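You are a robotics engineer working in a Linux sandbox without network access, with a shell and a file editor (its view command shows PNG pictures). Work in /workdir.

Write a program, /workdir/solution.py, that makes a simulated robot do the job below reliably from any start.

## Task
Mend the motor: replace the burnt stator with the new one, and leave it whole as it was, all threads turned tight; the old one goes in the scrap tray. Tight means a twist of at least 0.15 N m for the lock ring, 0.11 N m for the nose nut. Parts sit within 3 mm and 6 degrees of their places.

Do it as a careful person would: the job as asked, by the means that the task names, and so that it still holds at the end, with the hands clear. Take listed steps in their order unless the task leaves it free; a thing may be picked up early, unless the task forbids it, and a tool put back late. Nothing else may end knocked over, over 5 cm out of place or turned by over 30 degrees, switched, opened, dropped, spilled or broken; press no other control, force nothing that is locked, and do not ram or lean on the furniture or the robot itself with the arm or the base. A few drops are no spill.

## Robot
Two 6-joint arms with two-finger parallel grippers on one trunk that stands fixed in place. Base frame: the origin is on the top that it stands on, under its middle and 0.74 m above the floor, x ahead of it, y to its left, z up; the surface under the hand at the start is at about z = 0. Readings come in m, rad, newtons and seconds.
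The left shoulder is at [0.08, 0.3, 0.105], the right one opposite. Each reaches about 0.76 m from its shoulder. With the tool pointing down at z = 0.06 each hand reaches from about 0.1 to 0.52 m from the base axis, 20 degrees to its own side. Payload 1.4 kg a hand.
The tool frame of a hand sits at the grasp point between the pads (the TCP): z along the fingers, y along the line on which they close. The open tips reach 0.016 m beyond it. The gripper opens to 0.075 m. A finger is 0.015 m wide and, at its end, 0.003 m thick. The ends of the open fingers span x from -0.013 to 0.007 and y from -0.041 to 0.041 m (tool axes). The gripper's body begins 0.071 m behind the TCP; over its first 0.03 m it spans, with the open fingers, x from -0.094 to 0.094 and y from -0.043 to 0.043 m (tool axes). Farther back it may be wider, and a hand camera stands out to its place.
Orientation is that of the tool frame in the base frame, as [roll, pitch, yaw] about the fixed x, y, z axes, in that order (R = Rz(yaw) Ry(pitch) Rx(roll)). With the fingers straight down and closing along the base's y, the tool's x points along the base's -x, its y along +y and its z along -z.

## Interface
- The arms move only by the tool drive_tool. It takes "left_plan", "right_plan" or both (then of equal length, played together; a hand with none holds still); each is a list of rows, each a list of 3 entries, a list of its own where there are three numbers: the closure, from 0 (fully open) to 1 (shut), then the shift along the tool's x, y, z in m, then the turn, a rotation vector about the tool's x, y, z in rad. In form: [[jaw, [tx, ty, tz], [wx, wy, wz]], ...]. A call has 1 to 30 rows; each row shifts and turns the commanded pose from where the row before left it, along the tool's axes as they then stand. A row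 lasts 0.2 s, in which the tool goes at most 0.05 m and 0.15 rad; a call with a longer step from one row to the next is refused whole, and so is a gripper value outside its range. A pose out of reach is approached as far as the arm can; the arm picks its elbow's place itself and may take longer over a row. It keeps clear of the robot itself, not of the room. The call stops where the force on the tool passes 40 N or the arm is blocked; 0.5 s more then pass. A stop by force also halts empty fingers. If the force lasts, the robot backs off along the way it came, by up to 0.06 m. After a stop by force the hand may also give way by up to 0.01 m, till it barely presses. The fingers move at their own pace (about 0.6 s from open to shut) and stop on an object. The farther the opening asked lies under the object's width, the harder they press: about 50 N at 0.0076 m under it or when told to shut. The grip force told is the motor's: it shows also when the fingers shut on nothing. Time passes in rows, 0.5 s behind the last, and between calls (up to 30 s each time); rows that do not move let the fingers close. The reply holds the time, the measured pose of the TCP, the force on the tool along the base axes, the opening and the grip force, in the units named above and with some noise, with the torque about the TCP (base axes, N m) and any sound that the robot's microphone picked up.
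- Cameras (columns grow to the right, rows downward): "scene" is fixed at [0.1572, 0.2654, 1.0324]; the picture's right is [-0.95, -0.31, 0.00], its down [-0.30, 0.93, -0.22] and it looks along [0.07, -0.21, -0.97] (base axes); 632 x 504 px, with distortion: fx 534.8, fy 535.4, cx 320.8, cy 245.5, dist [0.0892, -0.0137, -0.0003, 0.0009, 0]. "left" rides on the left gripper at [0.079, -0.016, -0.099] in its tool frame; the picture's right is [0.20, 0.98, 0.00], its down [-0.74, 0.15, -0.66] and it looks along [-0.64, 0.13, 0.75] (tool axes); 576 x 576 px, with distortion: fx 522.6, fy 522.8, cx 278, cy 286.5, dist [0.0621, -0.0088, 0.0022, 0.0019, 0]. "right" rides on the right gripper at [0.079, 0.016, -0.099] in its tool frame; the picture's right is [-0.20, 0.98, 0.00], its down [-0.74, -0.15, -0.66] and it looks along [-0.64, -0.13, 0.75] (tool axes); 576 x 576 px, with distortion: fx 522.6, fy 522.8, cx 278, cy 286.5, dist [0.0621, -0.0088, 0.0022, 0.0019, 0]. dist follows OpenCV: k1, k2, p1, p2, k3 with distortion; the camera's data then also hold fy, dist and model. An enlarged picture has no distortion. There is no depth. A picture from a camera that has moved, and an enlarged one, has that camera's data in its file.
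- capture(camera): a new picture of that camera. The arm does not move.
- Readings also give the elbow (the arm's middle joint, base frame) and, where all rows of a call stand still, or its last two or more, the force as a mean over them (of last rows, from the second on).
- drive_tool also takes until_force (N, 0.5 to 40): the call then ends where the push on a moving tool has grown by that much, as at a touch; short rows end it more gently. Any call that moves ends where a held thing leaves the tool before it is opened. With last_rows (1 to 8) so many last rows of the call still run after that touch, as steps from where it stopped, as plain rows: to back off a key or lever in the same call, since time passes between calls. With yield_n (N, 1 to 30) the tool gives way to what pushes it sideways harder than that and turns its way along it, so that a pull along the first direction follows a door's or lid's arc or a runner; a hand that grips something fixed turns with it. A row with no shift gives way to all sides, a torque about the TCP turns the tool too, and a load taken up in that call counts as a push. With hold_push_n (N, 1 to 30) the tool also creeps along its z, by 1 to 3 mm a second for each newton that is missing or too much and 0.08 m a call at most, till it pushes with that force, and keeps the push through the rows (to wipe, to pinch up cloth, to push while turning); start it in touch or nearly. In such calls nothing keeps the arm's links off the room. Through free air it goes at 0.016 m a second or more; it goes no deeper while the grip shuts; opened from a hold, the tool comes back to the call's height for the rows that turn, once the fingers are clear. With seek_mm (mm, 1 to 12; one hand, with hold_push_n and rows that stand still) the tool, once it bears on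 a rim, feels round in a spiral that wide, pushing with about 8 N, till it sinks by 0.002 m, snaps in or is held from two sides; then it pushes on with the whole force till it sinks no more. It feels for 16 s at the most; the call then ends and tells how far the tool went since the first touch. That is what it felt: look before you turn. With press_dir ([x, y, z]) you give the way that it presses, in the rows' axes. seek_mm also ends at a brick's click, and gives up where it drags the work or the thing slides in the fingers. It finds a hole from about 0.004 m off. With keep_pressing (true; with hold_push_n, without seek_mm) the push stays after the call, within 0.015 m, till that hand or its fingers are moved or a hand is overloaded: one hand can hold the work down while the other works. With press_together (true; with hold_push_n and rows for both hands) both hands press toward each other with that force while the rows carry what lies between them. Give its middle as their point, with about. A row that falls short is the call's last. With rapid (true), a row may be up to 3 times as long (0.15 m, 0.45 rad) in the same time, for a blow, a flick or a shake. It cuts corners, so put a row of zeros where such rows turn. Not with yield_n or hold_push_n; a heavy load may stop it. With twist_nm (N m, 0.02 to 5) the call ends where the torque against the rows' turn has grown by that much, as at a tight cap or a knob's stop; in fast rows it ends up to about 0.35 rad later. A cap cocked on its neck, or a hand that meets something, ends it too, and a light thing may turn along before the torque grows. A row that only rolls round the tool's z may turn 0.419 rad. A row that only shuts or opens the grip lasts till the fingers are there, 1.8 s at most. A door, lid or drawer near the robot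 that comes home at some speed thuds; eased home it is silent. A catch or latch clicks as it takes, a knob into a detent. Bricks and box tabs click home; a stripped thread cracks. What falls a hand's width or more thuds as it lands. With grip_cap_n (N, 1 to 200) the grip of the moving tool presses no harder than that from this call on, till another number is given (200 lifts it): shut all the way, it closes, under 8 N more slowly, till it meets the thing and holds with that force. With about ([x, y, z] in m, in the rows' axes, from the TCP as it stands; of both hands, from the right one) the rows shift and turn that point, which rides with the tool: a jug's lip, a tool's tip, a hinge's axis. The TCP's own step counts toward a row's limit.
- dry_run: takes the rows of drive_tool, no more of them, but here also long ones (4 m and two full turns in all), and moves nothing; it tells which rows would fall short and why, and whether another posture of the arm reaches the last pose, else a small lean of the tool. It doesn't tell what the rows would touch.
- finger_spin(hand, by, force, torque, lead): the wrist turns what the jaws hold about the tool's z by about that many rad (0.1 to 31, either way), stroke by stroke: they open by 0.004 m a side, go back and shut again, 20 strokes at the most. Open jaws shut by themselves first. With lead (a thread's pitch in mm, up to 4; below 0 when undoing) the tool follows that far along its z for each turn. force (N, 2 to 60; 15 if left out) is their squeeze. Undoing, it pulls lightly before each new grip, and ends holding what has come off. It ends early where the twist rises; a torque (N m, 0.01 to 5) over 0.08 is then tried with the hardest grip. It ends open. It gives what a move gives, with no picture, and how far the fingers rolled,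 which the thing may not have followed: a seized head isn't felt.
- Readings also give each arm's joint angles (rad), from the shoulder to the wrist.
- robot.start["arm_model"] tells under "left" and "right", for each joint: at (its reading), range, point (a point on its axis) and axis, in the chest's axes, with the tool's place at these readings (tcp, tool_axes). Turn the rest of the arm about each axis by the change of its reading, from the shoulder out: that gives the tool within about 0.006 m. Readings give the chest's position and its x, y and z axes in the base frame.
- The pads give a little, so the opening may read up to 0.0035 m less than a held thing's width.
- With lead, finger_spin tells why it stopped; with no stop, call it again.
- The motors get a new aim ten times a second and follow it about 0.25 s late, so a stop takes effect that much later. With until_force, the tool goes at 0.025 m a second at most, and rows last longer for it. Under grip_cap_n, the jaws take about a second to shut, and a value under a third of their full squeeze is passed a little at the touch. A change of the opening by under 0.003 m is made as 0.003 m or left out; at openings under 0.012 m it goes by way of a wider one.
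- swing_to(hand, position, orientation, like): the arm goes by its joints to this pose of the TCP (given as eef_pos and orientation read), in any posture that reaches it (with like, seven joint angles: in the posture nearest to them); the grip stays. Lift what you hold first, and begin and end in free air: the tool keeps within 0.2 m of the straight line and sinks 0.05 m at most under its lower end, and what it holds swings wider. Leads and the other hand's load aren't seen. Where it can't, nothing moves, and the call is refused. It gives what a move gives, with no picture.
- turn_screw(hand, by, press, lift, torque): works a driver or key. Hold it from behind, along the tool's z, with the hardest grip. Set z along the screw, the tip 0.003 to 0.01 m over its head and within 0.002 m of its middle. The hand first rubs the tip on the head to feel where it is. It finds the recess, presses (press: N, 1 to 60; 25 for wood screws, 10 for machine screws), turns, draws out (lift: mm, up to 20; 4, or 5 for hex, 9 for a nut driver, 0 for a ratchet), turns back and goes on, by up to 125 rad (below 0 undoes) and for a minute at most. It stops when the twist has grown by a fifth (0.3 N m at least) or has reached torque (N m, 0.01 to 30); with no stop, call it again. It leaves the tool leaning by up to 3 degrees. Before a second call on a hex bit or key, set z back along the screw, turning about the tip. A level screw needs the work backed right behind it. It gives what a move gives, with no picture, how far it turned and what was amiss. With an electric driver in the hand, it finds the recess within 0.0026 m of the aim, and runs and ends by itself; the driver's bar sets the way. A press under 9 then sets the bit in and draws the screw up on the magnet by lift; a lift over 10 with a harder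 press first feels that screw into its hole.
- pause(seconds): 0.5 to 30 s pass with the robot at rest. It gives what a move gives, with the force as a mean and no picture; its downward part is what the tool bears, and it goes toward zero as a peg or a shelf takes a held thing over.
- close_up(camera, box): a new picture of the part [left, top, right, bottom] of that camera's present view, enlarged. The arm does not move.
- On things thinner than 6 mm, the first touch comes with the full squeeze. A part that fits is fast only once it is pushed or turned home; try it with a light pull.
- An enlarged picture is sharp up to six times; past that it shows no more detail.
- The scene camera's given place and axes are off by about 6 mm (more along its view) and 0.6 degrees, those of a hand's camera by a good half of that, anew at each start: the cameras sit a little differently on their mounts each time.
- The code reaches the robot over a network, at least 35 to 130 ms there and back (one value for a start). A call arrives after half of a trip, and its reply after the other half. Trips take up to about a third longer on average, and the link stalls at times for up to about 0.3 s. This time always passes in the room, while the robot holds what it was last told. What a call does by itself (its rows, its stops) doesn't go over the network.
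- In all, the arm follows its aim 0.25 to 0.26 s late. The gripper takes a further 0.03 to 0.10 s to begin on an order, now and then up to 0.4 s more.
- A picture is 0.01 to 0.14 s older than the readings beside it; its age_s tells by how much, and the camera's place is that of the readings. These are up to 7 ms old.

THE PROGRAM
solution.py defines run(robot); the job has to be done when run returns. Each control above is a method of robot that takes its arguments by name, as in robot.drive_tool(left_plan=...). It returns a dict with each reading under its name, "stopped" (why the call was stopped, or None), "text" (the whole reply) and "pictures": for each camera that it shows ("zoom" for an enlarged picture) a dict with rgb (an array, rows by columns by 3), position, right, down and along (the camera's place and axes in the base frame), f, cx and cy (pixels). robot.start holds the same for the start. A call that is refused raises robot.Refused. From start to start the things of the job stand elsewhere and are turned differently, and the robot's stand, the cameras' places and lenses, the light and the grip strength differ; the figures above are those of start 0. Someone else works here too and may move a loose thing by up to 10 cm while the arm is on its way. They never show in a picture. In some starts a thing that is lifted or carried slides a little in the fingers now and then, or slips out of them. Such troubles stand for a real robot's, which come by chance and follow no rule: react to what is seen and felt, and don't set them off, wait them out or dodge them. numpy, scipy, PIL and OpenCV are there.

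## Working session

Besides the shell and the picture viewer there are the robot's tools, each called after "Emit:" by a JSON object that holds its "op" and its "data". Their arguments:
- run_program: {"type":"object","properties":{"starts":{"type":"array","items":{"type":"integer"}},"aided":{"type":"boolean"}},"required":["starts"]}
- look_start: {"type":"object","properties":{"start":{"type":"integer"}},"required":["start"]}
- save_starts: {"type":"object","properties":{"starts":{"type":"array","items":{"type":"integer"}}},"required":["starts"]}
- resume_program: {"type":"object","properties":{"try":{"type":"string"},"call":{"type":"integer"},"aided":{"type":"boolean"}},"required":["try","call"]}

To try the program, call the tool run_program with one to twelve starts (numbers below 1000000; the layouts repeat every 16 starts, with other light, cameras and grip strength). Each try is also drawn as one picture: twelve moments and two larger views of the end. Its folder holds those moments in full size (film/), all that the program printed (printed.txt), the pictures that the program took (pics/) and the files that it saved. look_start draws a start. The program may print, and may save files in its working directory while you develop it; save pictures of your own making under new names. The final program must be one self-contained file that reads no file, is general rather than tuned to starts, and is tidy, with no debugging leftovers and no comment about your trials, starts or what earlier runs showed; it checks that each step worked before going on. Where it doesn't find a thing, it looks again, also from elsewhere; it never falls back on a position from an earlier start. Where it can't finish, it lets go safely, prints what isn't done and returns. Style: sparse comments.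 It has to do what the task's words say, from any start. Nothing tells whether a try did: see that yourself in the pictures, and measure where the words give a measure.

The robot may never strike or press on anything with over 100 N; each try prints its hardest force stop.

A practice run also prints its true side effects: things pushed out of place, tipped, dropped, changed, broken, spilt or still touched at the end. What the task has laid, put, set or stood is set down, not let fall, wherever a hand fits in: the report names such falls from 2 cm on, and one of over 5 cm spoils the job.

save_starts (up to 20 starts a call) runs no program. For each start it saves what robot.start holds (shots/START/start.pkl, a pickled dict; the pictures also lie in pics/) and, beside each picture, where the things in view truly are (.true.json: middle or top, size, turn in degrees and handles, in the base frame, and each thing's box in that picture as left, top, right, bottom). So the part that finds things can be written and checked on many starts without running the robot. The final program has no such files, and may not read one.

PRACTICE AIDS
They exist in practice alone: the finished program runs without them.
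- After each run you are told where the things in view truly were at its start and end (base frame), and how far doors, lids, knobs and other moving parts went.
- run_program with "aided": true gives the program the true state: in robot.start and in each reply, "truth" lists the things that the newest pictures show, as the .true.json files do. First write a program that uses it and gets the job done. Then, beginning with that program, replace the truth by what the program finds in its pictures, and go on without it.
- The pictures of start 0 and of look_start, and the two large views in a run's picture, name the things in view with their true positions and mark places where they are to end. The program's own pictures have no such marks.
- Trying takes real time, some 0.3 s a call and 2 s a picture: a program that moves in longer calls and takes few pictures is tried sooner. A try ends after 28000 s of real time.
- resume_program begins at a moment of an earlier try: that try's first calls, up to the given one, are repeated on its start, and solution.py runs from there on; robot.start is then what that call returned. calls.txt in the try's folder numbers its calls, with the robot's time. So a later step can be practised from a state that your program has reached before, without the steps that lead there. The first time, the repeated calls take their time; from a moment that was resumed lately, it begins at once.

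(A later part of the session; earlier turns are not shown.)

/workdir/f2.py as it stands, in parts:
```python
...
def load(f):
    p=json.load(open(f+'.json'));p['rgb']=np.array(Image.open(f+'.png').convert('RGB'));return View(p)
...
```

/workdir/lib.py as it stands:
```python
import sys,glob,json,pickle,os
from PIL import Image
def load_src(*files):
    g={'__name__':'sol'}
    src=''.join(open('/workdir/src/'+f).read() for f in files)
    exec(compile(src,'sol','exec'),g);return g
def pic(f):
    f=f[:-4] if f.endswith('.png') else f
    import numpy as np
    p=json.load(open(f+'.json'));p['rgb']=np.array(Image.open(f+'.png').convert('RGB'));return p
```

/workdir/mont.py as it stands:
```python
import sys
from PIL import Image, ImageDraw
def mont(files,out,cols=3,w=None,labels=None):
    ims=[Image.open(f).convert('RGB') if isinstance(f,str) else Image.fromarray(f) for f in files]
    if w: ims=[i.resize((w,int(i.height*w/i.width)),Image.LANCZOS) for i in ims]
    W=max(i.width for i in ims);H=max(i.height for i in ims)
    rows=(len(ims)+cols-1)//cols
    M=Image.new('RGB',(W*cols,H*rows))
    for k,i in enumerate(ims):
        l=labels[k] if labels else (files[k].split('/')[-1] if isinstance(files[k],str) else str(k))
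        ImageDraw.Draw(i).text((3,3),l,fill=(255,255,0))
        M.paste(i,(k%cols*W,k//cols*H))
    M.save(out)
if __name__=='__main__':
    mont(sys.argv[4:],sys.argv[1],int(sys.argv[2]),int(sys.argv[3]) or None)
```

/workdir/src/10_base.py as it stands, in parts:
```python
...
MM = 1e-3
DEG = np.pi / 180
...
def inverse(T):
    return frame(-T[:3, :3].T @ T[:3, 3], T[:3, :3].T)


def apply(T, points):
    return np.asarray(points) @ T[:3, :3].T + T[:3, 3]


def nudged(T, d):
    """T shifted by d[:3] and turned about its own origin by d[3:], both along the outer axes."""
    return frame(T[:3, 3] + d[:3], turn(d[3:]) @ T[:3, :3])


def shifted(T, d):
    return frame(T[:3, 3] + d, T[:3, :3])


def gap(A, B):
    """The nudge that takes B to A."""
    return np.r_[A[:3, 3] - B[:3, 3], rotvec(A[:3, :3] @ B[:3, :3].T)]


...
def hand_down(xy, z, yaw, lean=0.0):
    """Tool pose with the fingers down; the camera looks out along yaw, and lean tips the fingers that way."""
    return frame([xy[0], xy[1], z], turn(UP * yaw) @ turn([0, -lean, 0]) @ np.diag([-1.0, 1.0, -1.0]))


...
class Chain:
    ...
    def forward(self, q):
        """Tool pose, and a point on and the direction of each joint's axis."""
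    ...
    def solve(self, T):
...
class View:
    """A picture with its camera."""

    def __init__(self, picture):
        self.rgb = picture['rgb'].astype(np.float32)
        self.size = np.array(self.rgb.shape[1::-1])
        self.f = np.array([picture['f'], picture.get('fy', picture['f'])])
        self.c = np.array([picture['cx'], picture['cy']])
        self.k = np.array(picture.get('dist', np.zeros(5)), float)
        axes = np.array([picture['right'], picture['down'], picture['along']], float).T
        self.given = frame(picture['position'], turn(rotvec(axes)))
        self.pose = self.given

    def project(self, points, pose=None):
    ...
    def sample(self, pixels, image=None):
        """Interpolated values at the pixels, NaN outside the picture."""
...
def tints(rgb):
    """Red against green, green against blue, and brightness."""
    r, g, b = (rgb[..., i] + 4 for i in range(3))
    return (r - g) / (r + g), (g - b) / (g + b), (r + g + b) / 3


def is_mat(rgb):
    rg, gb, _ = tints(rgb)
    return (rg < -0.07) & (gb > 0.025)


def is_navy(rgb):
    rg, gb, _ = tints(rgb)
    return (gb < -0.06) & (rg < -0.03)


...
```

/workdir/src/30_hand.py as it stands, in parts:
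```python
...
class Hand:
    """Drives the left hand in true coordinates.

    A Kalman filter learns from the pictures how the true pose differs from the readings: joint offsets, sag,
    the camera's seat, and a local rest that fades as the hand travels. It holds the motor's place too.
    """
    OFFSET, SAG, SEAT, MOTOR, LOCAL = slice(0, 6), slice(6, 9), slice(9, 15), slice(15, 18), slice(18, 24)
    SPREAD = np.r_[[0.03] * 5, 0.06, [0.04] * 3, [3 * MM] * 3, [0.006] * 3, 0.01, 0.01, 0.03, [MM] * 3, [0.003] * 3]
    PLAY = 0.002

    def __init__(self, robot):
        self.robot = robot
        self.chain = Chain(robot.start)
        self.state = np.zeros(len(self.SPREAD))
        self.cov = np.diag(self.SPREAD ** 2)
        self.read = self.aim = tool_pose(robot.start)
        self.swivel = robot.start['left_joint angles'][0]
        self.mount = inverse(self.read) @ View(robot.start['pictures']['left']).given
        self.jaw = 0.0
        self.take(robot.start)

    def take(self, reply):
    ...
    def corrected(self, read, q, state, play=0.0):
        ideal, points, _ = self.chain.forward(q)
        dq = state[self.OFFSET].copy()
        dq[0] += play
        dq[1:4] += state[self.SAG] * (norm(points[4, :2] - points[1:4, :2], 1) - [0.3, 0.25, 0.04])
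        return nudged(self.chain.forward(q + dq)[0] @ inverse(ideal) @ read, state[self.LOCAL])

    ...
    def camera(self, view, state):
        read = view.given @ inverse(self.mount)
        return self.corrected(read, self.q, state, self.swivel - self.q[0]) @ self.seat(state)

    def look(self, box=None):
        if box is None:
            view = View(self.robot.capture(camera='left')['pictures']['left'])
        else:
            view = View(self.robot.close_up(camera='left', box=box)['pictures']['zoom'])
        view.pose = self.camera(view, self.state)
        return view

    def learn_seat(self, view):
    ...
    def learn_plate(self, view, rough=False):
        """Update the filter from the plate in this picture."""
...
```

```bash
cd /workdir; python3 - <<'E'
import re
s=open('src/10_base.py').read()
s=s.replace('''    """A picture with its camera."""

    def __init__(self, picture):
        self.rgb = picture['rgb'].astype(np.float32)
''','''    """A picture with its camera, its colours balanced on the green mat."""
    MAT = np.array([102, 136, 116], np.float32)

    def __init__(self, picture, gain=None):
        rgb = picture['rgb'].astype(np.float32)
        mat = rgb[::4, ::4][is_mat(rgb[::4, ::4])]
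        if len(mat) > (50 if gain is None else 2500):
            gain = self.MAT / np.percentile(mat, 60, axis=0).astype(np.float32)
        self.gain = np.ones(3, np.float32) if gain is None else gain
        self.rgb = rgb * self.gain
''')
s=s.replace("return (gb < -0.06) & (rg < -0.03)","return (gb < -0.09) & (rg < -0.05)")
open('src/10_base.py','w').write(s)
s=open('src/30_hand.py').read()
s=s.replace('''    OFFSET, SAG, SEAT, MOTOR, LOCAL = slice(0, 6), slice(6, 9), slice(9, 15), slice(15, 18), slice(18, 24)
    SPREAD = np.r_[[0.03] * 5, 0.06, [0.04] * 3, [3 * MM] * 3, [0.006] * 3, 0.01, 0.01, 0.03, [MM] * 3, [0.003] * 3]
''','''    OFFSET, SAG, SEAT, MOTOR = slice(0, 6), slice(6, 9), slice(9, 15), slice(15, 18)
    LOCAL, SHIFT = slice(18, 24), slice(24, 27)
    SPREAD = np.r_[[0.035] * 5, 0.05, [0.03] * 3, [3 * MM] * 3, [0.006] * 3, 0.008, 0.008, 0.03,
                   [0.8 * MM] * 3, [0.002] * 3, [6 * MM] * 3]
''')
s=s.replace('''        self.cov = np.diag(self.SPREAD ** 2)
''','''        # Joint offsets mostly turn the tool: in the middle of the workspace their shift is trimmed away.
        middle, points, axes = self.chain.forward(self.chain.solve(hand_down((0.3, 0.2), 0.08, -0.4)))
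        mix = np.eye(len(self.SPREAD))
        mix[self.SHIFT, self.OFFSET] = -np.cross(axes, middle[:3, 3] - points).T
        self.cov = mix @ np.diag(self.SPREAD ** 2) @ mix.T
        self.gain = None
''')
s=s.replace('''        return nudged(self.chain.forward(q + dq)[0] @ inverse(ideal) @ read, state[self.LOCAL])''','''        bent = self.chain.forward(q + dq)[0] @ inverse(ideal) @ read
        return nudged(shifted(bent, state[self.SHIFT]), state[self.LOCAL])''')
s=s.replace("['pictures']['left'])\n        else","['pictures']['left'], self.gain)\n        else").replace("['pictures']['zoom'])\n","['pictures']['zoom'], self.gain)\n        self.gain = view.gain\n")
open('src/30_hand.py','w').write(s)
E
cat > c5.py <<'E'
from lib import *
from mont import mont
globals().update({k:v for k,v in load_src('10_base.py','20_plate.py','30_hand.py').items() if k[0]!='_'})
np.set_printoptions(linewidth=220,suppress=True,formatter={'float':'{:6.2f}'.format})
class R: pass
ims=[]
for run,st in(('005_start0',0),('005_start4',4)):
    am,m,log=pickle.load(open('runs/%s/log.pkl'%run,'rb'))
    r=R();r.start=pickle.load(open('shots/%d/start.pkl'%st,'rb'));h=Hand(r);h.learn_seat(View(r.start['pictures']['left']))
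    h.state[h.MOTOR]=[m[0]+0.006,m[1]-0.008,-134*DEG]
    for i,l in enumerate([log[j] for j in(9,0,6,7,8,3,4,5,1,2,9,10,11,12,13,14,15,16,17)]):
        h.take(l[0]);v=View(l[1]);b=inverse(h.motor)@h.pose
        if i==1:h.learn_seat(v)
        ok=h.learn_plate(v,i==0);e=gap(inverse(h.motor)@h.pose,b)
        print(ok,e[:3]*1e3,e[3:]/DEG,h.state[h.MOTOR]*[1e3,1e3,57.3],h.state[:6]/DEG)
        if i in(0,1,11):
            im=v.rgb.copy();im[is_navy(im)]=[0,0,255];ims.append(np.clip(im,0,255).astype(np.uint8))
            P=apply(h.motor,np.array([[.05,-.025,.007],[-.05,-.025,.007],[0,-.045,.007],[.07,0,.065],[-.07,0,.065]]))
            print(np.array(tints(v.sample(v.project(P)))).ravel())
mont(ims,'tmp/m.png',3,400)
E
python3 c5.py
```

```text
True [ -1.93 -12.91  -5.22] [  5.69   0.29  -0.02] [332.17  84.51 -133.87] [  0.10  -2.10  -1.89  -1.66  -0.68   0.25]
[ -0.09  -0.11  -0.09  -0.02  -0.02  -0.11  -0.12  -0.10  -0.01  -0.01  80.90  74.54  74.61 139.08 123.99]
False [  0.00   0.00   0.00] [  0.00   0.00   0.00] [332.17  84.51 -133.87] [  0.10  -2.10  -1.89  -1.66  -0.68   0.25]
[ -0.09  -0.11  -0.09  -0.02  -0.01  -0.12  -0.12  -0.11  -0.01  -0.01  77.73  74.24  70.71  81.07 131.72]
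True [ -6.65   2.83  -3.99] [ -1.24   0.42  -0.10] [333.68  84.81 -134.19] [ -3.91  -4.60  -0.27   0.40  -0.57  -4.25]
True [  0.89   1.79   0.38] [  0.04  -0.24   0.00] [332.86  87.28 -133.59] [ -2.99  -6.80   0.95   1.41  -0.67  -2.69]
True [  1.88   0.94  -0.39] [ -0.04  -0.06   0.00] [333.90  88.75 -132.56] [ -3.43  -7.84   1.74   1.69  -0.64  -2.10]
False [  0.00   0.00   0.00] [  0.00   0.00   0.00] [333.90  88.75 -132.56] [ -3.43  -7.84   1.74   1.69  -0.64  -2.10]
False [  0.00   0.00   0.00] [  0.00   0.00   0.00] [333.90  88.75 -132.56] [ -3.43  -7.84   1.74   1.69  -0.64  -2.10]
False [  0.00   0.00   0.00] [  0.00   0.00   0.00] [333.90  88.75 -132.56] [ -3.43  -7.84   1.74   1.69  -0.64  -2.10]
False [  0.00   0.00   0.00] [  0.00   0.00   0.00] [333.90  88.75 -132.56] [ -3.43  -7.84   1.74   1.69  -0.64  -2.10]
False [  0.00   0.00   0.00] [  0.00   0.00   0.00] [333.90  88.75 -132.56] [ -3.43  -7.84   1.74   1.69  -0.64  -2.10]
True [ -1.15  -0.07   3.36] [  0.03  -0.08   0.09] [334.71  88.24 -131.72] [ -3.98  -6.67   1.14   1.14  -0.67  -1.81]
True [  0.05   0.78   0.05] [ -0.05  -0.04  -0.13] [334.24  88.22 -132.03] [ -3.72  -6.65   1.13   1.21  -0.70  -1.89]
[ -0.10  -0.12  -0.09  -0.05  -0.02  -0.11  -0.12  -0.10   0.03  -0.00  81.55  74.98  74.20  61.58 129.49]
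False [  0.00   0.00   0.00] [  0.00   0.00   0.00] [334.24  88.22 -132.03] [ -3.72  -6.65   1.13   1.21  -0.70  -1.89]
False [  0.00   0.00   0.00] [  0.00   0.00   0.00] [334.24  88.22 -132.03] [ -3.72  -6.65   1.13   1.21  -0.70  -1.89]
True [  1.22   1.99  -5.24] [ -0.65  -0.26  -0.04] [333.84  88.37 -132.38] [ -3.34  -6.35   1.55   0.97  -0.83  -1.90]
False [  0.00   0.00   0.00] [  0.00   0.00   0.00] [333.84  88.37 -132.38] [ -3.34  -6.35   1.55   0.97  -0.83  -1.90]
False [  0.00   0.00   0.00] [  0.00   0.00   0.00] [333.84  88.37 -132.38] [ -3.34  -6.35   1.55   0.97  -0.83  -1.90]
False [  0.00   0.00   0.00] [  0.00   0.00   0.00] [333.84  88.37 -132.38] [ -3.34  -6.35   1.55   0.97  -0.83  -1.90]
False [  0.00   0.00   0.00] [  0.00   0.00   0.00] [333.84  88.37 -132.38] [ -3.34  -6.35   1.55   0.97  -0.83  -1.90]
True [  0.82   1.37  -0.93] [  2.68   0.04  -3.74] [331.02 163.17 -133.32] [  0.97  -0.86  -0.80  -0.84  -0.94  -2.06]
[ -0.09  -0.11  -0.08  -0.05  -0.02  -0.13  -0.13  -0.12   0.03  -0.01  76.69  70.79  67.34  61.98 129.32]
True [ -1.09   2.86   0.56] [ -0.31   0.10   0.02] [329.59 163.07 -133.67] [  0.56  -0.15  -0.88  -1.20  -0.80  -2.75]
[ -0.09  -0.10  -0.09  -0.02  -0.01  -0.13  -0.13  -0.12  -0.02  -0.02  74.22  74.87  66.54 142.41 134.47]
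True [ -0.63   3.91  -0.16] [ -0.75   0.03   0.22] [328.22 164.58 -133.67] [  0.29  -0.58  -0.15  -0.81  -0.65  -2.88]
True [  0.09   0.93  -0.48] [ -0.52  -0.22  -0.03] [327.81 164.58 -134.28] [ -1.08  -0.99   0.63  -0.65  -0.71  -4.85]
True [  0.17   0.68   0.11] [ -0.29  -0.10  -0.05] [327.50 164.79 -134.35] [ -1.08  -1.22   0.96  -0.49  -0.68  -4.93]
True [ -0.46   0.68  -0.70] [ -0.33   0.15   0.03] [327.28 164.84 -134.70] [ -0.74  -1.21   1.13  -0.47  -0.55  -4.89]
True [  0.42   0.13   0.12] [ -0.14  -0.02   0.02] [327.48 164.93 -134.58] [ -0.69  -1.14   1.36  -0.70  -0.51  -4.71]
True [ -0.43   0.45   0.28] [ -0.18  -0.08   0.08] [327.08 165.00 -134.81] [ -0.57  -1.08   1.00  -0.30  -0.48  -4.80]
True [  1.11   0.30   0.29] [ -0.07   0.05  -0.17] [327.42 165.23 -134.52] [ -0.73  -0.93   0.91  -0.34  -0.41  -4.69]
True [ -1.75   0.43  -0.32] [ -0.19  -0.05   0.02] [326.24 165.29 -135.17] [ -0.85  -1.08  -0.05   0.87  -0.41  -5.47]
True [ -0.98  -0.37  -0.22] [  0.02  -0.07   0.17] [326.10 165.04 -135.26] [ -0.72  -1.02   0.04   0.73  -0.47  -5.39]
True [  0.80   0.43   0.48] [ -0.03   0.01  -0.17] [326.39 165.19 -134.99] [ -0.76  -0.83   0.06   0.55  -0.43  -5.20]
[ -0.09  -0.12  -0.09  -0.02  -0.01  -0.12  -0.13  -0.11  -0.01  -0.02  77.45  73.24  69.46  71.05 126.38]
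True [  0.61  -0.39   0.73] [ -0.01   0.13  -0.02] [326.75 165.24 -134.87] [ -0.69  -0.86   0.34   0.27  -0.35  -5.00]
True [  1.02   0.55  -0.85] [ -0.16   0.06  -0.03] [326.79 165.56 -134.87] [ -0.66  -0.91   0.28   0.44  -0.25  -4.99]
True [ -0.40  -0.10   0.22] [ -0.02   0.06   0.04] [326.71 165.55 -134.97] [ -0.56  -1.02   0.34   0.50  -0.22  -4.98]
True [  0.52   0.19   0.17] [ -0.09   0.15  -0.03] [326.79 165.73 -134.90] [ -0.56  -0.90   0.21   0.53  -0.11  -4.91]
True [ -0.21   0.84  -0.10] [ -0.02  -0.03  -0.04] [326.78 165.67 -135.01] [ -0.44  -0.87   0.36   0.36  -0.11  -4.90]
True [ -0.35  -0.67   0.24] [ -0.08   0.01   0.07] [326.84 165.55 -135.15] [ -0.38  -0.89   0.56   0.21  -0.10  -4.97]
True [ -0.17   0.41  -0.40] [ -0.09   0.00  -0.03] [326.70 165.62 -135.17] [ -0.37  -0.87   0.37   0.39  -0.09  -4.98]
```

View /workdir/tmp/m.png

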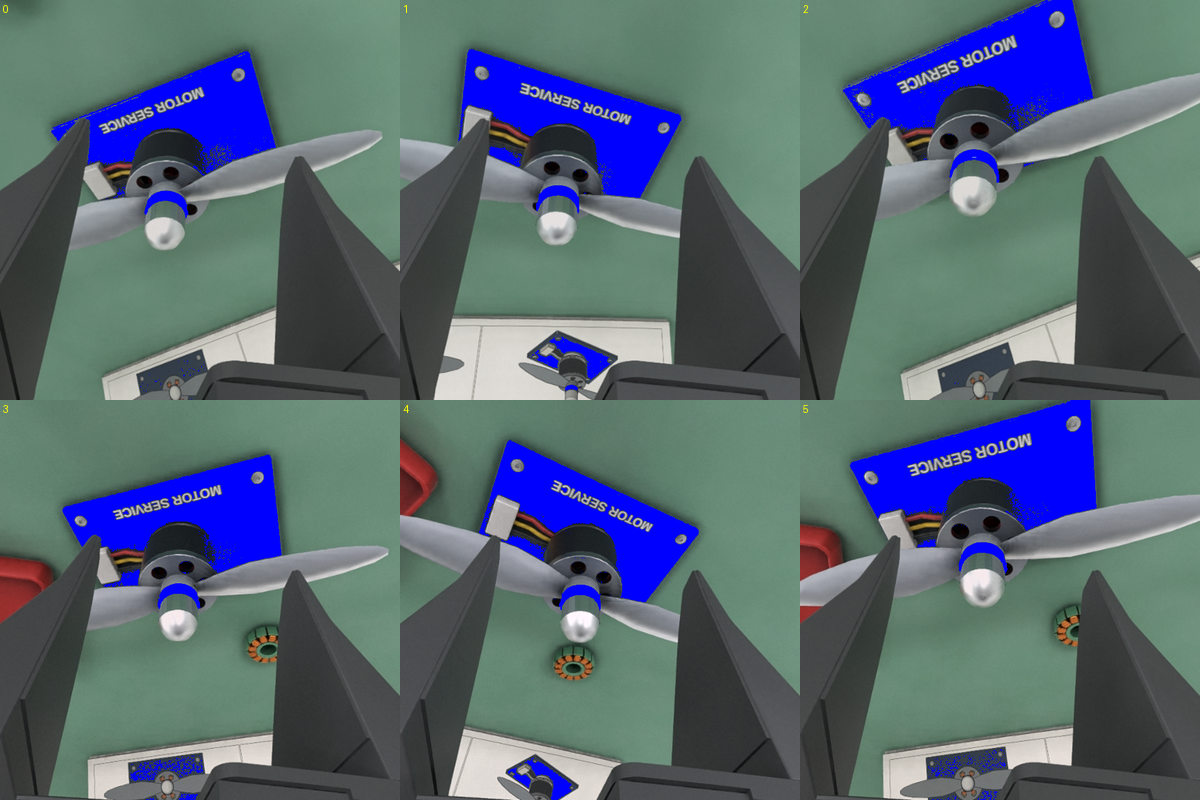

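```bash
cd /workdir && ls && cat build.sh && cat src/10_base.py
```

```text
build.sh
c1.py
c2.py
c3.py
c4.py
c5.py
f1.py
f2.py
geo.py
kin0.py
lib.py
mont.py
pics
runs
shots
solution.py
src
start0
tmp
v1.py
#!/bin/bash
# usage: build.sh files...  (dev build)
cd /workdir; cat "$@" > solution.py; python3 -c "import ast;ast.parse(open('solution.py').read())"
"""Mend the motor: strip the shaft, swap the stator, rebuild the stack and tighten both threads."""
import cv2
import numpy as np
from scipy import ndimage
from scipy.optimize import least_squares
from scipy.spatial.transform import Rotation

MM = 1e-3
DEG = np.pi / 180
UP = np.array([0.0, 0.0, 1.0])


class Trouble(Exception):
    """A step did not work and cannot be mended."""


# ---------------------------------------------------------------- geometry

def norm(v, axis=None):
    return np.linalg.norm(v, axis=axis)


def turn(w):
    return cv2.Rodrigues(np.array(w, float))[0]


def rotvec(R):
    return Rotation.from_matrix(R).as_rotvec()


def wrap(angle, period=2 * np.pi):
    return (angle + period / 2) % period - period / 2


def frame(p=(0, 0, 0), R=np.eye(3)):
    T = np.eye(4)
    T[:3, :3], T[:3, 3] = R, p
    return T


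def inverse(T):
    return frame(-T[:3, :3].T @ T[:3, 3], T[:3, :3].T)


def apply(T, points):
    return np.asarray(points) @ T[:3, :3].T + T[:3, 3]


def nudged(T, d):
    """T shifted by d[:3] and turned about its own origin by d[3:], both along the outer axes."""
    return frame(T[:3, 3] + d[:3], turn(d[3:]) @ T[:3, :3])


def shifted(T, d):
    return frame(T[:3, 3] + d, T[:3, :3])


def gap(A, B):
    """The nudge that takes B to A."""
    return np.r_[A[:3, 3] - B[:3, 3], rotvec(A[:3, :3] @ B[:3, :3].T)]


def flat(xy, yaw=0.0, z=0.0):
    return frame([xy[0], xy[1], z], turn(UP * yaw))


def hand_down(xy, z, yaw, lean=0.0):
    """Tool pose with the fingers down; the camera looks out along yaw, and lean tips the fingers that way."""
    return frame([xy[0], xy[1], z], turn(UP * yaw) @ turn([0, -lean, 0]) @ np.diag([-1.0, 1.0, -1.0]))


def hand_yaw(T):
    return np.arctan2(T[1, 1], T[0, 1]) - np.pi / 2


def heading(yaw):
    return np.array([np.cos(yaw), np.sin(yaw)])


def bearing(v):
    return np.arctan2(v[1], v[0])


def jacobian(f, x, step=1e-5):
    y = f(x)
    return np.array([(f(x + step * e) - y) / step for e in np.eye(len(x))]).T


class Chain:
    """Kinematics of the left arm."""
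    JOINTS = [0, 1, 3, 4, 5, 6]

    def __init__(self, start):
        model = start['arm_model']['left']
        chest = np.array(start['chest position'])
        self.at, self.range, points, axes = (np.array(model[k])[self.JOINTS] for k in ('at', 'range', 'point', 'axis'))
        self.points = points + chest
        self.axes = axes / norm(axes, 1)[:, None]
        self.tool = frame(model['tcp'] + chest, turn(rotvec(np.array(model['tool_axes']).T)))
        self.base = self.points[0, :2]

    def forward(self, q):
        """Tool pose, and a point on and the direction of each joint's axis."""
        R, t, points, axes = np.eye(3), np.zeros(3), [], []
        for point, axis, angle in zip(self.points, self.axes, q - self.at):
            points.append(R @ point + t)
            axes.append(R @ axis)
            R = R @ turn(axis * angle)
            t = points[-1] - R @ point
        return frame(t, R) @ self.tool, np.array(points), np.array(axes)

    def solve(self, T):
        q = self.at.copy()
        az = bearing(T[:2, 3] - self.base)
        q[0] = az * self.axes[0, 2]
        q[5] = wrap(hand_yaw(T) - az) * self.axes[5, 2]
        for _ in range(30):
            now, points, axes = self.forward(q)
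            error = gap(T, now)
            if abs(error).max() < 1e-4:
                return q
            J = np.vstack([np.cross(axes, now[:3, 3] - points).T, axes.T])
            step = np.linalg.solve(J.T @ J + 1e-5 * np.eye(6), J.T @ error)
            q += step * min(1, 0.4 / abs(step).max())
        return None

    def margin(self, T):
        """How far the tightest joint is from its end at this pose; below zero it is out of reach."""
        q = self.solve(T)
        return -1.0 if q is None else min((q - self.range[:, 0]).min(), (self.range[:, 1] - q).min())


# ---------------------------------------------------------------- pictures

class View:
    """A picture with its camera, its colours balanced on the green mat."""
    MAT = np.array([102, 136, 116], np.float32)

    def __init__(self, picture, gain=None):
        rgb = picture['rgb'].astype(np.float32)
        mat = rgb[::4, ::4][is_mat(rgb[::4, ::4])]
        if len(mat) > (50 if gain is None else 2500):
            gain = self.MAT / np.percentile(mat, 60, axis=0).astype(np.float32)
        self.gain = np.ones(3, np.float32) if gain is None else gain
        self.rgb = rgb * self.gain
        self.size = np.array(self.rgb.shape[1::-1])
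        self.f = np.array([picture['f'], picture.get('fy', picture['f'])])
        self.c = np.array([picture['cx'], picture['cy']])
        self.k = np.array(picture.get('dist', np.zeros(5)), float)
        axes = np.array([picture['right'], picture['down'], picture['along']], float).T
        self.given = frame(picture['position'], turn(rotvec(axes)))
        self.pose = self.given

    def project(self, points, pose=None):
        pose = self.pose if pose is None else pose
        local = (points - pose[:3, 3]) @ pose[:3, :3]
        depth = np.maximum(local[..., 2], 1e-3)
        x, y = local[..., 0] / depth, local[..., 1] / depth
        r, k = np.minimum(x * x + y * y, 2.0), self.k
        g = 1 + r * (k[0] + r * (k[1] + r * k[4]))
        return np.stack([x * g + 2 * k[2] * x * y + k[3] * (r + 2 * x * x),
                         y * g + 2 * k[3] * x * y + k[2] * (r + 2 * y * y)], -1) * self.f + self.c

    def rays(self, pixels):
        K = np.array([[self.f[0], 0, self.c[0]], [0, self.f[1], self.c[1]], [0, 0, 1]])
        pixels = np.array(pixels, float)
        xy = cv2.undistortPoints(pixels.reshape(-1, 1, 2), K, self.k).reshape(pixels.shape)
        return np.concatenate([xy, np.ones_like(xy[..., :1])], -1) @ self.pose[:3, :3].T

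    def on_level(self, pixels, z):
        rays, eye = self.rays(pixels), self.pose[:3, 3]
        return eye + rays * ((z - eye[2]) / np.minimum(rays[..., 2:], -1e-3))

    def inside(self, pixels, border=0):
        return ((pixels >= border) & (pixels <= self.size - 1 - border)).all(-1)

    def sample(self, pixels, image=None):
        """Interpolated values at the pixels, NaN outside the picture."""
        image = self.rgb if image is None else image
        at = [pixels[..., 1], pixels[..., 0]]
        if image.ndim == 2:
            return ndimage.map_coordinates(image.astype(np.float32), at, order=1, cval=np.nan)
        return np.stack([ndimage.map_coordinates(image[..., i], at, order=1, cval=np.nan) for i in range(3)], -1)


def tints(rgb):
    """Red against green, green against blue, and brightness."""
    r, g, b = (rgb[..., i] + 4 for i in range(3))
    return (r - g) / (r + g), (g - b) / (g + b), (r + g + b) / 3


def is_mat(rgb):
    rg, gb, _ = tints(rgb)
    return (rg < -0.07) & (gb > 0.025)


def is_navy(rgb):
    rg, gb, _ = tints(rgb)
    return (gb < -0.09) & (rg < -0.05)


def normals_in_picture(view, points, tangents, outward, pose=None):
    at = view.project(points, pose)
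    along = view.project(points + tangents * 1e-4, pose) - at
    across = along[:, ::-1] * [1, -1] / np.maximum(norm(along, 1), 1e-9)[:, None]
    side = ((view.project(points + outward * 1e-4, pose) - at) * across).sum(1)
    return at, across * np.where(side < 0, -1, 1)[:, None]
```

```bash
cd /workdir && cat src/20_plate.py src/30_hand.py
```

```text
# ---------------------------------------------------------------- the motor's plate

PLATE = np.array([75, 50, 7]) * MM
BEVEL = 1.5 * MM
SCREWS = np.array([[x, y, 8.1] for x in (-64, 64) for y in (-39, 39)]) * MM


def plate_outline(eye):
    """Points of the plate's silhouette as seen from eye, with their tangents and outward directions."""
    rows = []
    for axis, count in ((0, 33), (1, 49)):
        tangent = np.eye(3)[1 - axis]
        for out in np.eye(3)[axis] * [[1], [-1]]:
            half = PLATE[axis] - BEVEL
            edge = out * half + UP * (BEVEL if eye @ out > half else PLATE[2] - BEVEL)
            normal = np.cross(tangent, edge - eye)
            normal *= np.sign(normal @ out) / norm(normal)
            for s in np.linspace(-1, 1, count) * (PLATE[1 - axis] - 6 * MM):
                rows.append((edge + normal * BEVEL + tangent * s, tangent, normal))
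    return np.array(rows).transpose(1, 0, 2)


def plate_edges(view, camera, reach):
    """Navy-to-mat crossings within reach pixels of the expected outline: model points, pixels, normals."""
    points, tangents, outward = plate_outline(camera[:3, 3])
    at, across = normals_in_picture(view, points, tangents, outward, camera)
    steps = np.arange(-reach - 5, reach + 5.01, 0.5)
    rgb = view.sample(at[:, None] + across[:, None] * steps[:, None])
    navy, mat, level = is_navy(rgb), is_mat(rgb), rgb[..., 1] - rgb[..., 2]
    hits = []
    for i in range(len(points)):
        rising = np.flatnonzero((level[i, 9:-11] < 0) & (level[i, 10:-10] >= 0)) + 9
        rising = [j for j in rising if navy[i, j - 9:j - 4].mean() > 0.7 and mat[i, j + 6:j + 11].mean() > 0.7]
        if rising:
            j = min(rising, key=lambda j: abs(steps[j]))
            low, high = level[i, j - 8:j - 4].mean(), level[i, j + 5:j + 9].mean()
            s = steps[j + 5] - 0.25 - 0.5 * np.sum((level[i, j - 4:j + 5] - low) / (high - low))
            if np.isfinite(s):
                hits.append(np.r_[points[i], at[i] + across[i] * s, across[i]])
    return np.array(hits).reshape(-1, 7)


def plate_screws(view, camera, reach):
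    """Bright screw heads on navy near their expected places: model points and pixels."""
    hits = []
    for screw, at in zip(SCREWS, view.project(SCREWS, camera)):
        radius = 4 * MM * view.f[0] / norm(screw - camera[:3, 3])
        half = int(radius + reach + 4)
        if not view.inside(at, half + 1):
            continue
        x, y = at.astype(int) - half
        patch = view.rgb[y:y + 2 * half, x:x + 2 * half]
        red = patch[..., 0] - np.percentile(patch[..., 0], 30)
        labels, count = ndimage.label(ndimage.binary_fill_holes(red > 0.4 * red.max()))
        for blob in (labels == i + 1 for i in range(count)):
            around = ndimage.binary_dilation(blob, iterations=4) & ~ndimage.binary_dilation(blob, iterations=2)
            whole = blob[1:-1, 1:-1].sum() == blob.sum()
            if whole and 0.4 < blob.sum() / (np.pi * radius ** 2) < 1.3 and is_navy(patch[around]).mean() > 0.95:
                weight = np.clip(red / (0.6 * red[blob].mean()), 0, 1) * ndimage.binary_dilation(blob)
                weight[ndimage.binary_erosion(blob)] = 1
                hits.append(np.r_[screw, np.array(ndimage.center_of_mass(weight))[::-1] + [x, y]])
                break
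    return np.array(hits).reshape(-1, 5)


def match_plate(view, motor, spread, swing, step):
    """The best plate pose within spread and swing of the given one, by colour, and its score."""
    grid = np.mgrid[-0.085:0.086:0.005, -0.06:0.061:0.005].reshape(2, -1).T
    beyond = (abs(grid) - PLATE[:2]).max(1)
    inner, outer = (beyond < -MM) & (beyond > -11 * MM), beyond > MM
    points = np.c_[grid, np.full(len(grid), 4 * MM)]
    vote = is_navy(view.rgb).astype(np.float32) - is_mat(view.rgb)
    offsets = np.arange(-spread, spread + 1e-6, step)
    shifts = np.array([(x, y, 0) for x in offsets for y in offsets])
    best = (-1.0, motor)
    for angle in np.arange(-swing, swing + 1e-6, step / 0.08):
        turned = nudged(motor, np.r_[0, 0, 0, UP * angle])
        votes = np.nan_to_num(view.sample(view.project(apply(turned, points) + shifts[:, None]), vote))
        scores = (votes[:, inner].mean(1) - votes[:, outer].mean(1)) / 2
        if scores.max() > best[0]:
            best = (scores.max(), shifted(turned, shifts[scores.argmax()]))
    return best[1], best[0]


def fit_plate(view, camera, covariance, start, reaches):
    """Refine the camera's pose over the plate. Gives the nudge and its covariance, or None."""
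    whiten = np.linalg.inv(np.linalg.cholesky(covariance))
    d = start
    for reach in reaches:
        edges, screws = (find(view, nudged(camera, d), reach) for find in (plate_edges, plate_screws))
        if len(edges) < 12:
            return None

        def misses(d):
            pose = nudged(camera, d)
            return np.r_[((view.project(edges[:, :3], pose) - edges[:, 3:5]) * edges[:, 5:]).sum(1),
                         2 * (view.project(screws[:, :3], pose) - screws[:, 3:]).ravel()]

        for scale in (reach / 2, reach / 4, reach / 8, reach / 8):
            miss, J = misses(d), jacobian(misses, d)
            weight = 1 / (1 + (miss / scale) ** 2) / 0.6 ** 2
            information = (J.T * weight) @ J + whiten.T @ whiten
            d = d - np.linalg.solve(information, (J.T * weight) @ miss + whiten.T @ whiten @ d)
    if np.mean(abs(misses(d)) < 0.7) < 0.75:
        return None
    return d, np.linalg.inv(information)


# ---------------------------------------------------------------- the fingers in the hand's camera

def tip_marks(width):
    return np.array([[5 * MM, -width / 2 - 1.8 * MM, 15.5 * MM], [5 * MM, width / 2 + 1.55 * MM, 15.5 * MM]])


def find_tip(view, near):
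    """Middle of the last 150 square pixels of a finger against bare mat, or None."""
    x, y = near.astype(int) - [35, 40]
    patch = view.rgb[y:y + 80, x:x + 70]
    green = patch[..., 1] - patch[..., 0]
    mat, finger = np.median(green[:8]), np.percentile(green[-10:], 10)
    if mat - finger < 10:
        return None
    cover = np.clip((mat - green) / (mat - finger), 0, 1)
    labels, count = ndimage.label(cover > 0.5)
    shape = labels == np.bincount(labels[-1], minlength=count + 1)[1:].argmax() + 1
    rest = ~ndimage.binary_dilation(shape, iterations=3)
    if shape[0].any() or not 600 < shape.sum() < 2600 or is_mat(patch[rest]).mean() < 0.98:
        return None
    cover *= ndimage.binary_dilation(shape, iterations=2)
    cover[ndimage.binary_erosion(shape, iterations=2)] = 1
    rows = cover.sum(1)
    share = np.clip((150 - np.cumsum(rows) + rows) / np.maximum(rows, 1e-6), 0, 1)
    return np.array(ndimage.center_of_mass(cover * share[:, None]))[::-1] + [x, y]


# ---------------------------------------------------------------- the left hand

OPEN = 75 * MM
TIP = 16 * MM


def tool_pose(reply):
    return frame(reply['left_eef_pos'], Rotation.from_euler('xyz', reply['left_orientation']).as_matrix())


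class Hand:
    """Drives the left hand in true coordinates.

    A Kalman filter learns from the pictures how the true pose differs from the readings: joint offsets, sag,
    the camera's seat, and a local rest that fades as the hand travels. It holds the motor's place too.
    """
    OFFSET, SAG, SEAT, MOTOR = slice(0, 6), slice(6, 9), slice(9, 15), slice(15, 18)
    LOCAL, SHIFT = slice(18, 24), slice(24, 27)
    SPREAD = np.r_[[0.035] * 5, 0.05, [0.03] * 3, [3 * MM] * 3, [0.006] * 3, 0.008, 0.008, 0.03,
                   [0.8 * MM] * 3, [0.002] * 3, [6 * MM] * 3]
    PLAY = 0.002

    def __init__(self, robot):
        self.robot = robot
        self.chain = Chain(robot.start)
        self.state = np.zeros(len(self.SPREAD))
        # Joint offsets mostly turn the tool: in the middle of the workspace their shift is trimmed away.
        middle, points, axes = self.chain.forward(self.chain.solve(hand_down((0.3, 0.2), 0.08, -0.4)))
        mix = np.eye(len(self.SPREAD))
        mix[self.SHIFT, self.OFFSET] = -np.cross(axes, middle[:3, 3] - points).T
        self.cov = mix @ np.diag(self.SPREAD ** 2) @ mix.T
        self.gain = None
        self.read = self.aim = tool_pose(robot.start)
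        self.swivel = robot.start['left_joint angles'][0]
        self.mount = inverse(self.read) @ View(robot.start['pictures']['left']).given
        self.jaw = 0.0
        self.take(robot.start)

    def take(self, reply):
        self.reply, before, self.read = reply, self.read, tool_pose(reply)
        self.q = np.array(reply['left_joint angles'])[Chain.JOINTS]
        self.swivel = np.clip(self.swivel, self.q[0] - self.PLAY, self.q[0] + self.PLAY)
        self.width = reply['left_grip_width']
        self.force = np.array(reply['left_contact_force'])
        moved = gap(self.read, before)
        keep = np.ones(len(self.state))
        keep[self.LOCAL] = np.exp(-(norm(moved[:3]) + 0.1 * norm(moved[3:])) / 0.15)
        self.state *= keep
        self.cov = self.cov * np.outer(keep, keep) + np.diag((1 - keep ** 2) * self.SPREAD ** 2)
        return reply

    def corrected(self, read, q, state, play=0.0):
        ideal, points, _ = self.chain.forward(q)
        dq = state[self.OFFSET].copy()
        dq[0] += play
        dq[1:4] += state[self.SAG] * (norm(points[4, :2] - points[1:4, :2], 1) - [0.3, 0.25, 0.04])
        bent = self.chain.forward(q + dq)[0] @ inverse(ideal) @ read
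        return nudged(shifted(bent, state[self.SHIFT]), state[self.LOCAL])

    @property
    def pose(self):
        return self.corrected(self.read, self.q, self.state, self.swivel - self.q[0])

    @property
    def motor(self):
        x, y, yaw = self.state[self.MOTOR]
        return flat((x, y), yaw)

    def seat(self, state=None):
        """The camera's pose in the tool frame."""
        return nudged(self.mount, (self.state if state is None else state)[self.SEAT])

    def as_read(self, T):
        """The reading at which the tool truly stands at T."""
        read = T
        for _ in range(2):
            q = self.chain.solve(read)
            if q is None:
                break
            read = read @ inverse(self.corrected(read, q, self.state)) @ T
        return read

    def margin(self, T):
        return self.chain.margin(self.as_read(T))

    # -- seeing

    def camera(self, view, state):
        read = view.given @ inverse(self.mount)
        return self.corrected(read, self.q, state, self.swivel - self.q[0]) @ self.seat(state)

    def look(self, box=None):
        if box is None:
            view = View(self.robot.capture(camera='left')['pictures']['left'], self.gain)
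        else:
            view = View(self.robot.close_up(camera='left', box=box)['pictures']['zoom'], self.gain)
        self.gain = view.gain
        view.pose = self.camera(view, self.state)
        return view

    def learn_seat(self, view):
        marks = tip_marks(self.width)
        tips = [find_tip(view, at) for at in view.project(marks, self.mount)]
        if any(tip is None for tip in tips):
            return False

        def misses(state):
            return (view.project(marks, self.seat(state)) - tips).ravel()

        state = self.state
        for _ in range(3):
            H = jacobian(misses, state)
            gain = self.cov @ H.T @ np.linalg.inv(H @ self.cov @ H.T + 0.4 ** 2 * np.eye(4))
            state = self.state - gain @ (misses(state) + H @ (self.state - state))
        if abs(misses(state)).max() > 1.5 or norm(state[self.SEAT][:3]) > 14 * MM:
            return False
        self.state, self.cov = state, self.cov - gain @ H @ self.cov
        return True

    def learn_plate(self, view, rough=False):
        """Update the filter from the plate in this picture."""
        def over_plate(state):
            x, y, yaw = state[self.MOTOR]
            return inverse(flat((x, y), yaw)) @ self.camera(view, state)

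        camera = over_plate(self.state)
        H = jacobian(lambda state: gap(over_plate(state), camera), self.state)
        prior = H @ self.cov @ H.T + np.diag([0.15 * MM] * 3 + [0.0005] * 3) ** 2
        view.pose = self.camera(view, self.state)
        if rough:
            motor, _ = match_plate(view, self.motor, 0.06, 0.2, 5 * MM)
            fit = fit_plate(view, camera, prior, gap(inverse(motor) @ view.pose, camera), (24, 12, 6, 4))
        else:
            fit = fit_plate(view, camera, prior, np.zeros(6), (12, 6, 4))
        if fit is None:
            return False
        gain = self.cov @ H.T @ np.linalg.inv(prior)
        seen, state = nudged(camera, fit[0]), self.state + gain @ fit[0]
        self.state = state + gain @ (gap(seen, over_plate(state)) - (fit[0] - H @ gain @ fit[0]))
        self.cov = self.cov - gain @ (prior - fit[1]) @ gain.T
        view.pose = self.camera(view, self.state)
        return True

    # -- moving

    def drive(self, aims, step=0.03, swing=0.12, rest=0, **options):
        """Take the commanded pose through the aims, given as readings. Tells why it stopped, if it did."""
        rows, poses = [], [self.aim]
        for aim in aims:
            start = poses[-1]
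            d = gap(aim, start)
            count = int(np.ceil(max(norm(d[:3]) / step, norm(d[3:]) / swing, 1e-3)))
            poses += [nudged(start, d * (i + 1) / count) for i in range(count)]
        poses += poses[-1:] * rest
        for a, b in zip(poses, poses[1:]):
            local = inverse(a) @ b
            rows.append([self.jaw, local[:3, 3].round(7).tolist(), rotvec(local[:3, :3]).round(7).tolist()])
        for first in range(0, len(rows), 30):
            reply = self.take(self.robot.drive_tool(left_plan=rows[first:first + 30], **options))
            self.aim = poses[min(first + 30, len(rows))]
            short = any('out of reach' in key for key in reply)
            if reply['stopped'] or short:
                self.aim = self.read
                return reply['stopped'] or 'out of reach'
        return None

    def move(self, *targets, **options):
        """Go through free air along true poses."""
        stop = self.drive([self.as_read(T) for T in targets], **options)
        lag = gap(self.aim, self.read)
        self.aim = nudged(self.read, np.clip(lag, -self.LAG, self.LAG))
        return stop

    LAG = np.array([2 * MM] * 3 + [0.012] * 3)

    def settle(self, target, within=0.5 * MM, tries=6):
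        """Creep up on a true pose against the joints' friction."""
        for _ in range(tries):
            error = gap(target, self.pose)
            if norm(error[:2]) < within and abs(error[2]) < 1.5 * within and norm(error[3:5]) < 0.5 * DEG:
                return True
            if self.drive([nudged(self.aim, error * [0.9, 0.9, 0.9, 0.7, 0.7, 0.7])]):
                break
        return False

    def set_gap(self, width, **options):
        self.jaw = float(np.clip(1 - width / OPEN, 0, 1))
        self.drive([self.aim], **options)
```

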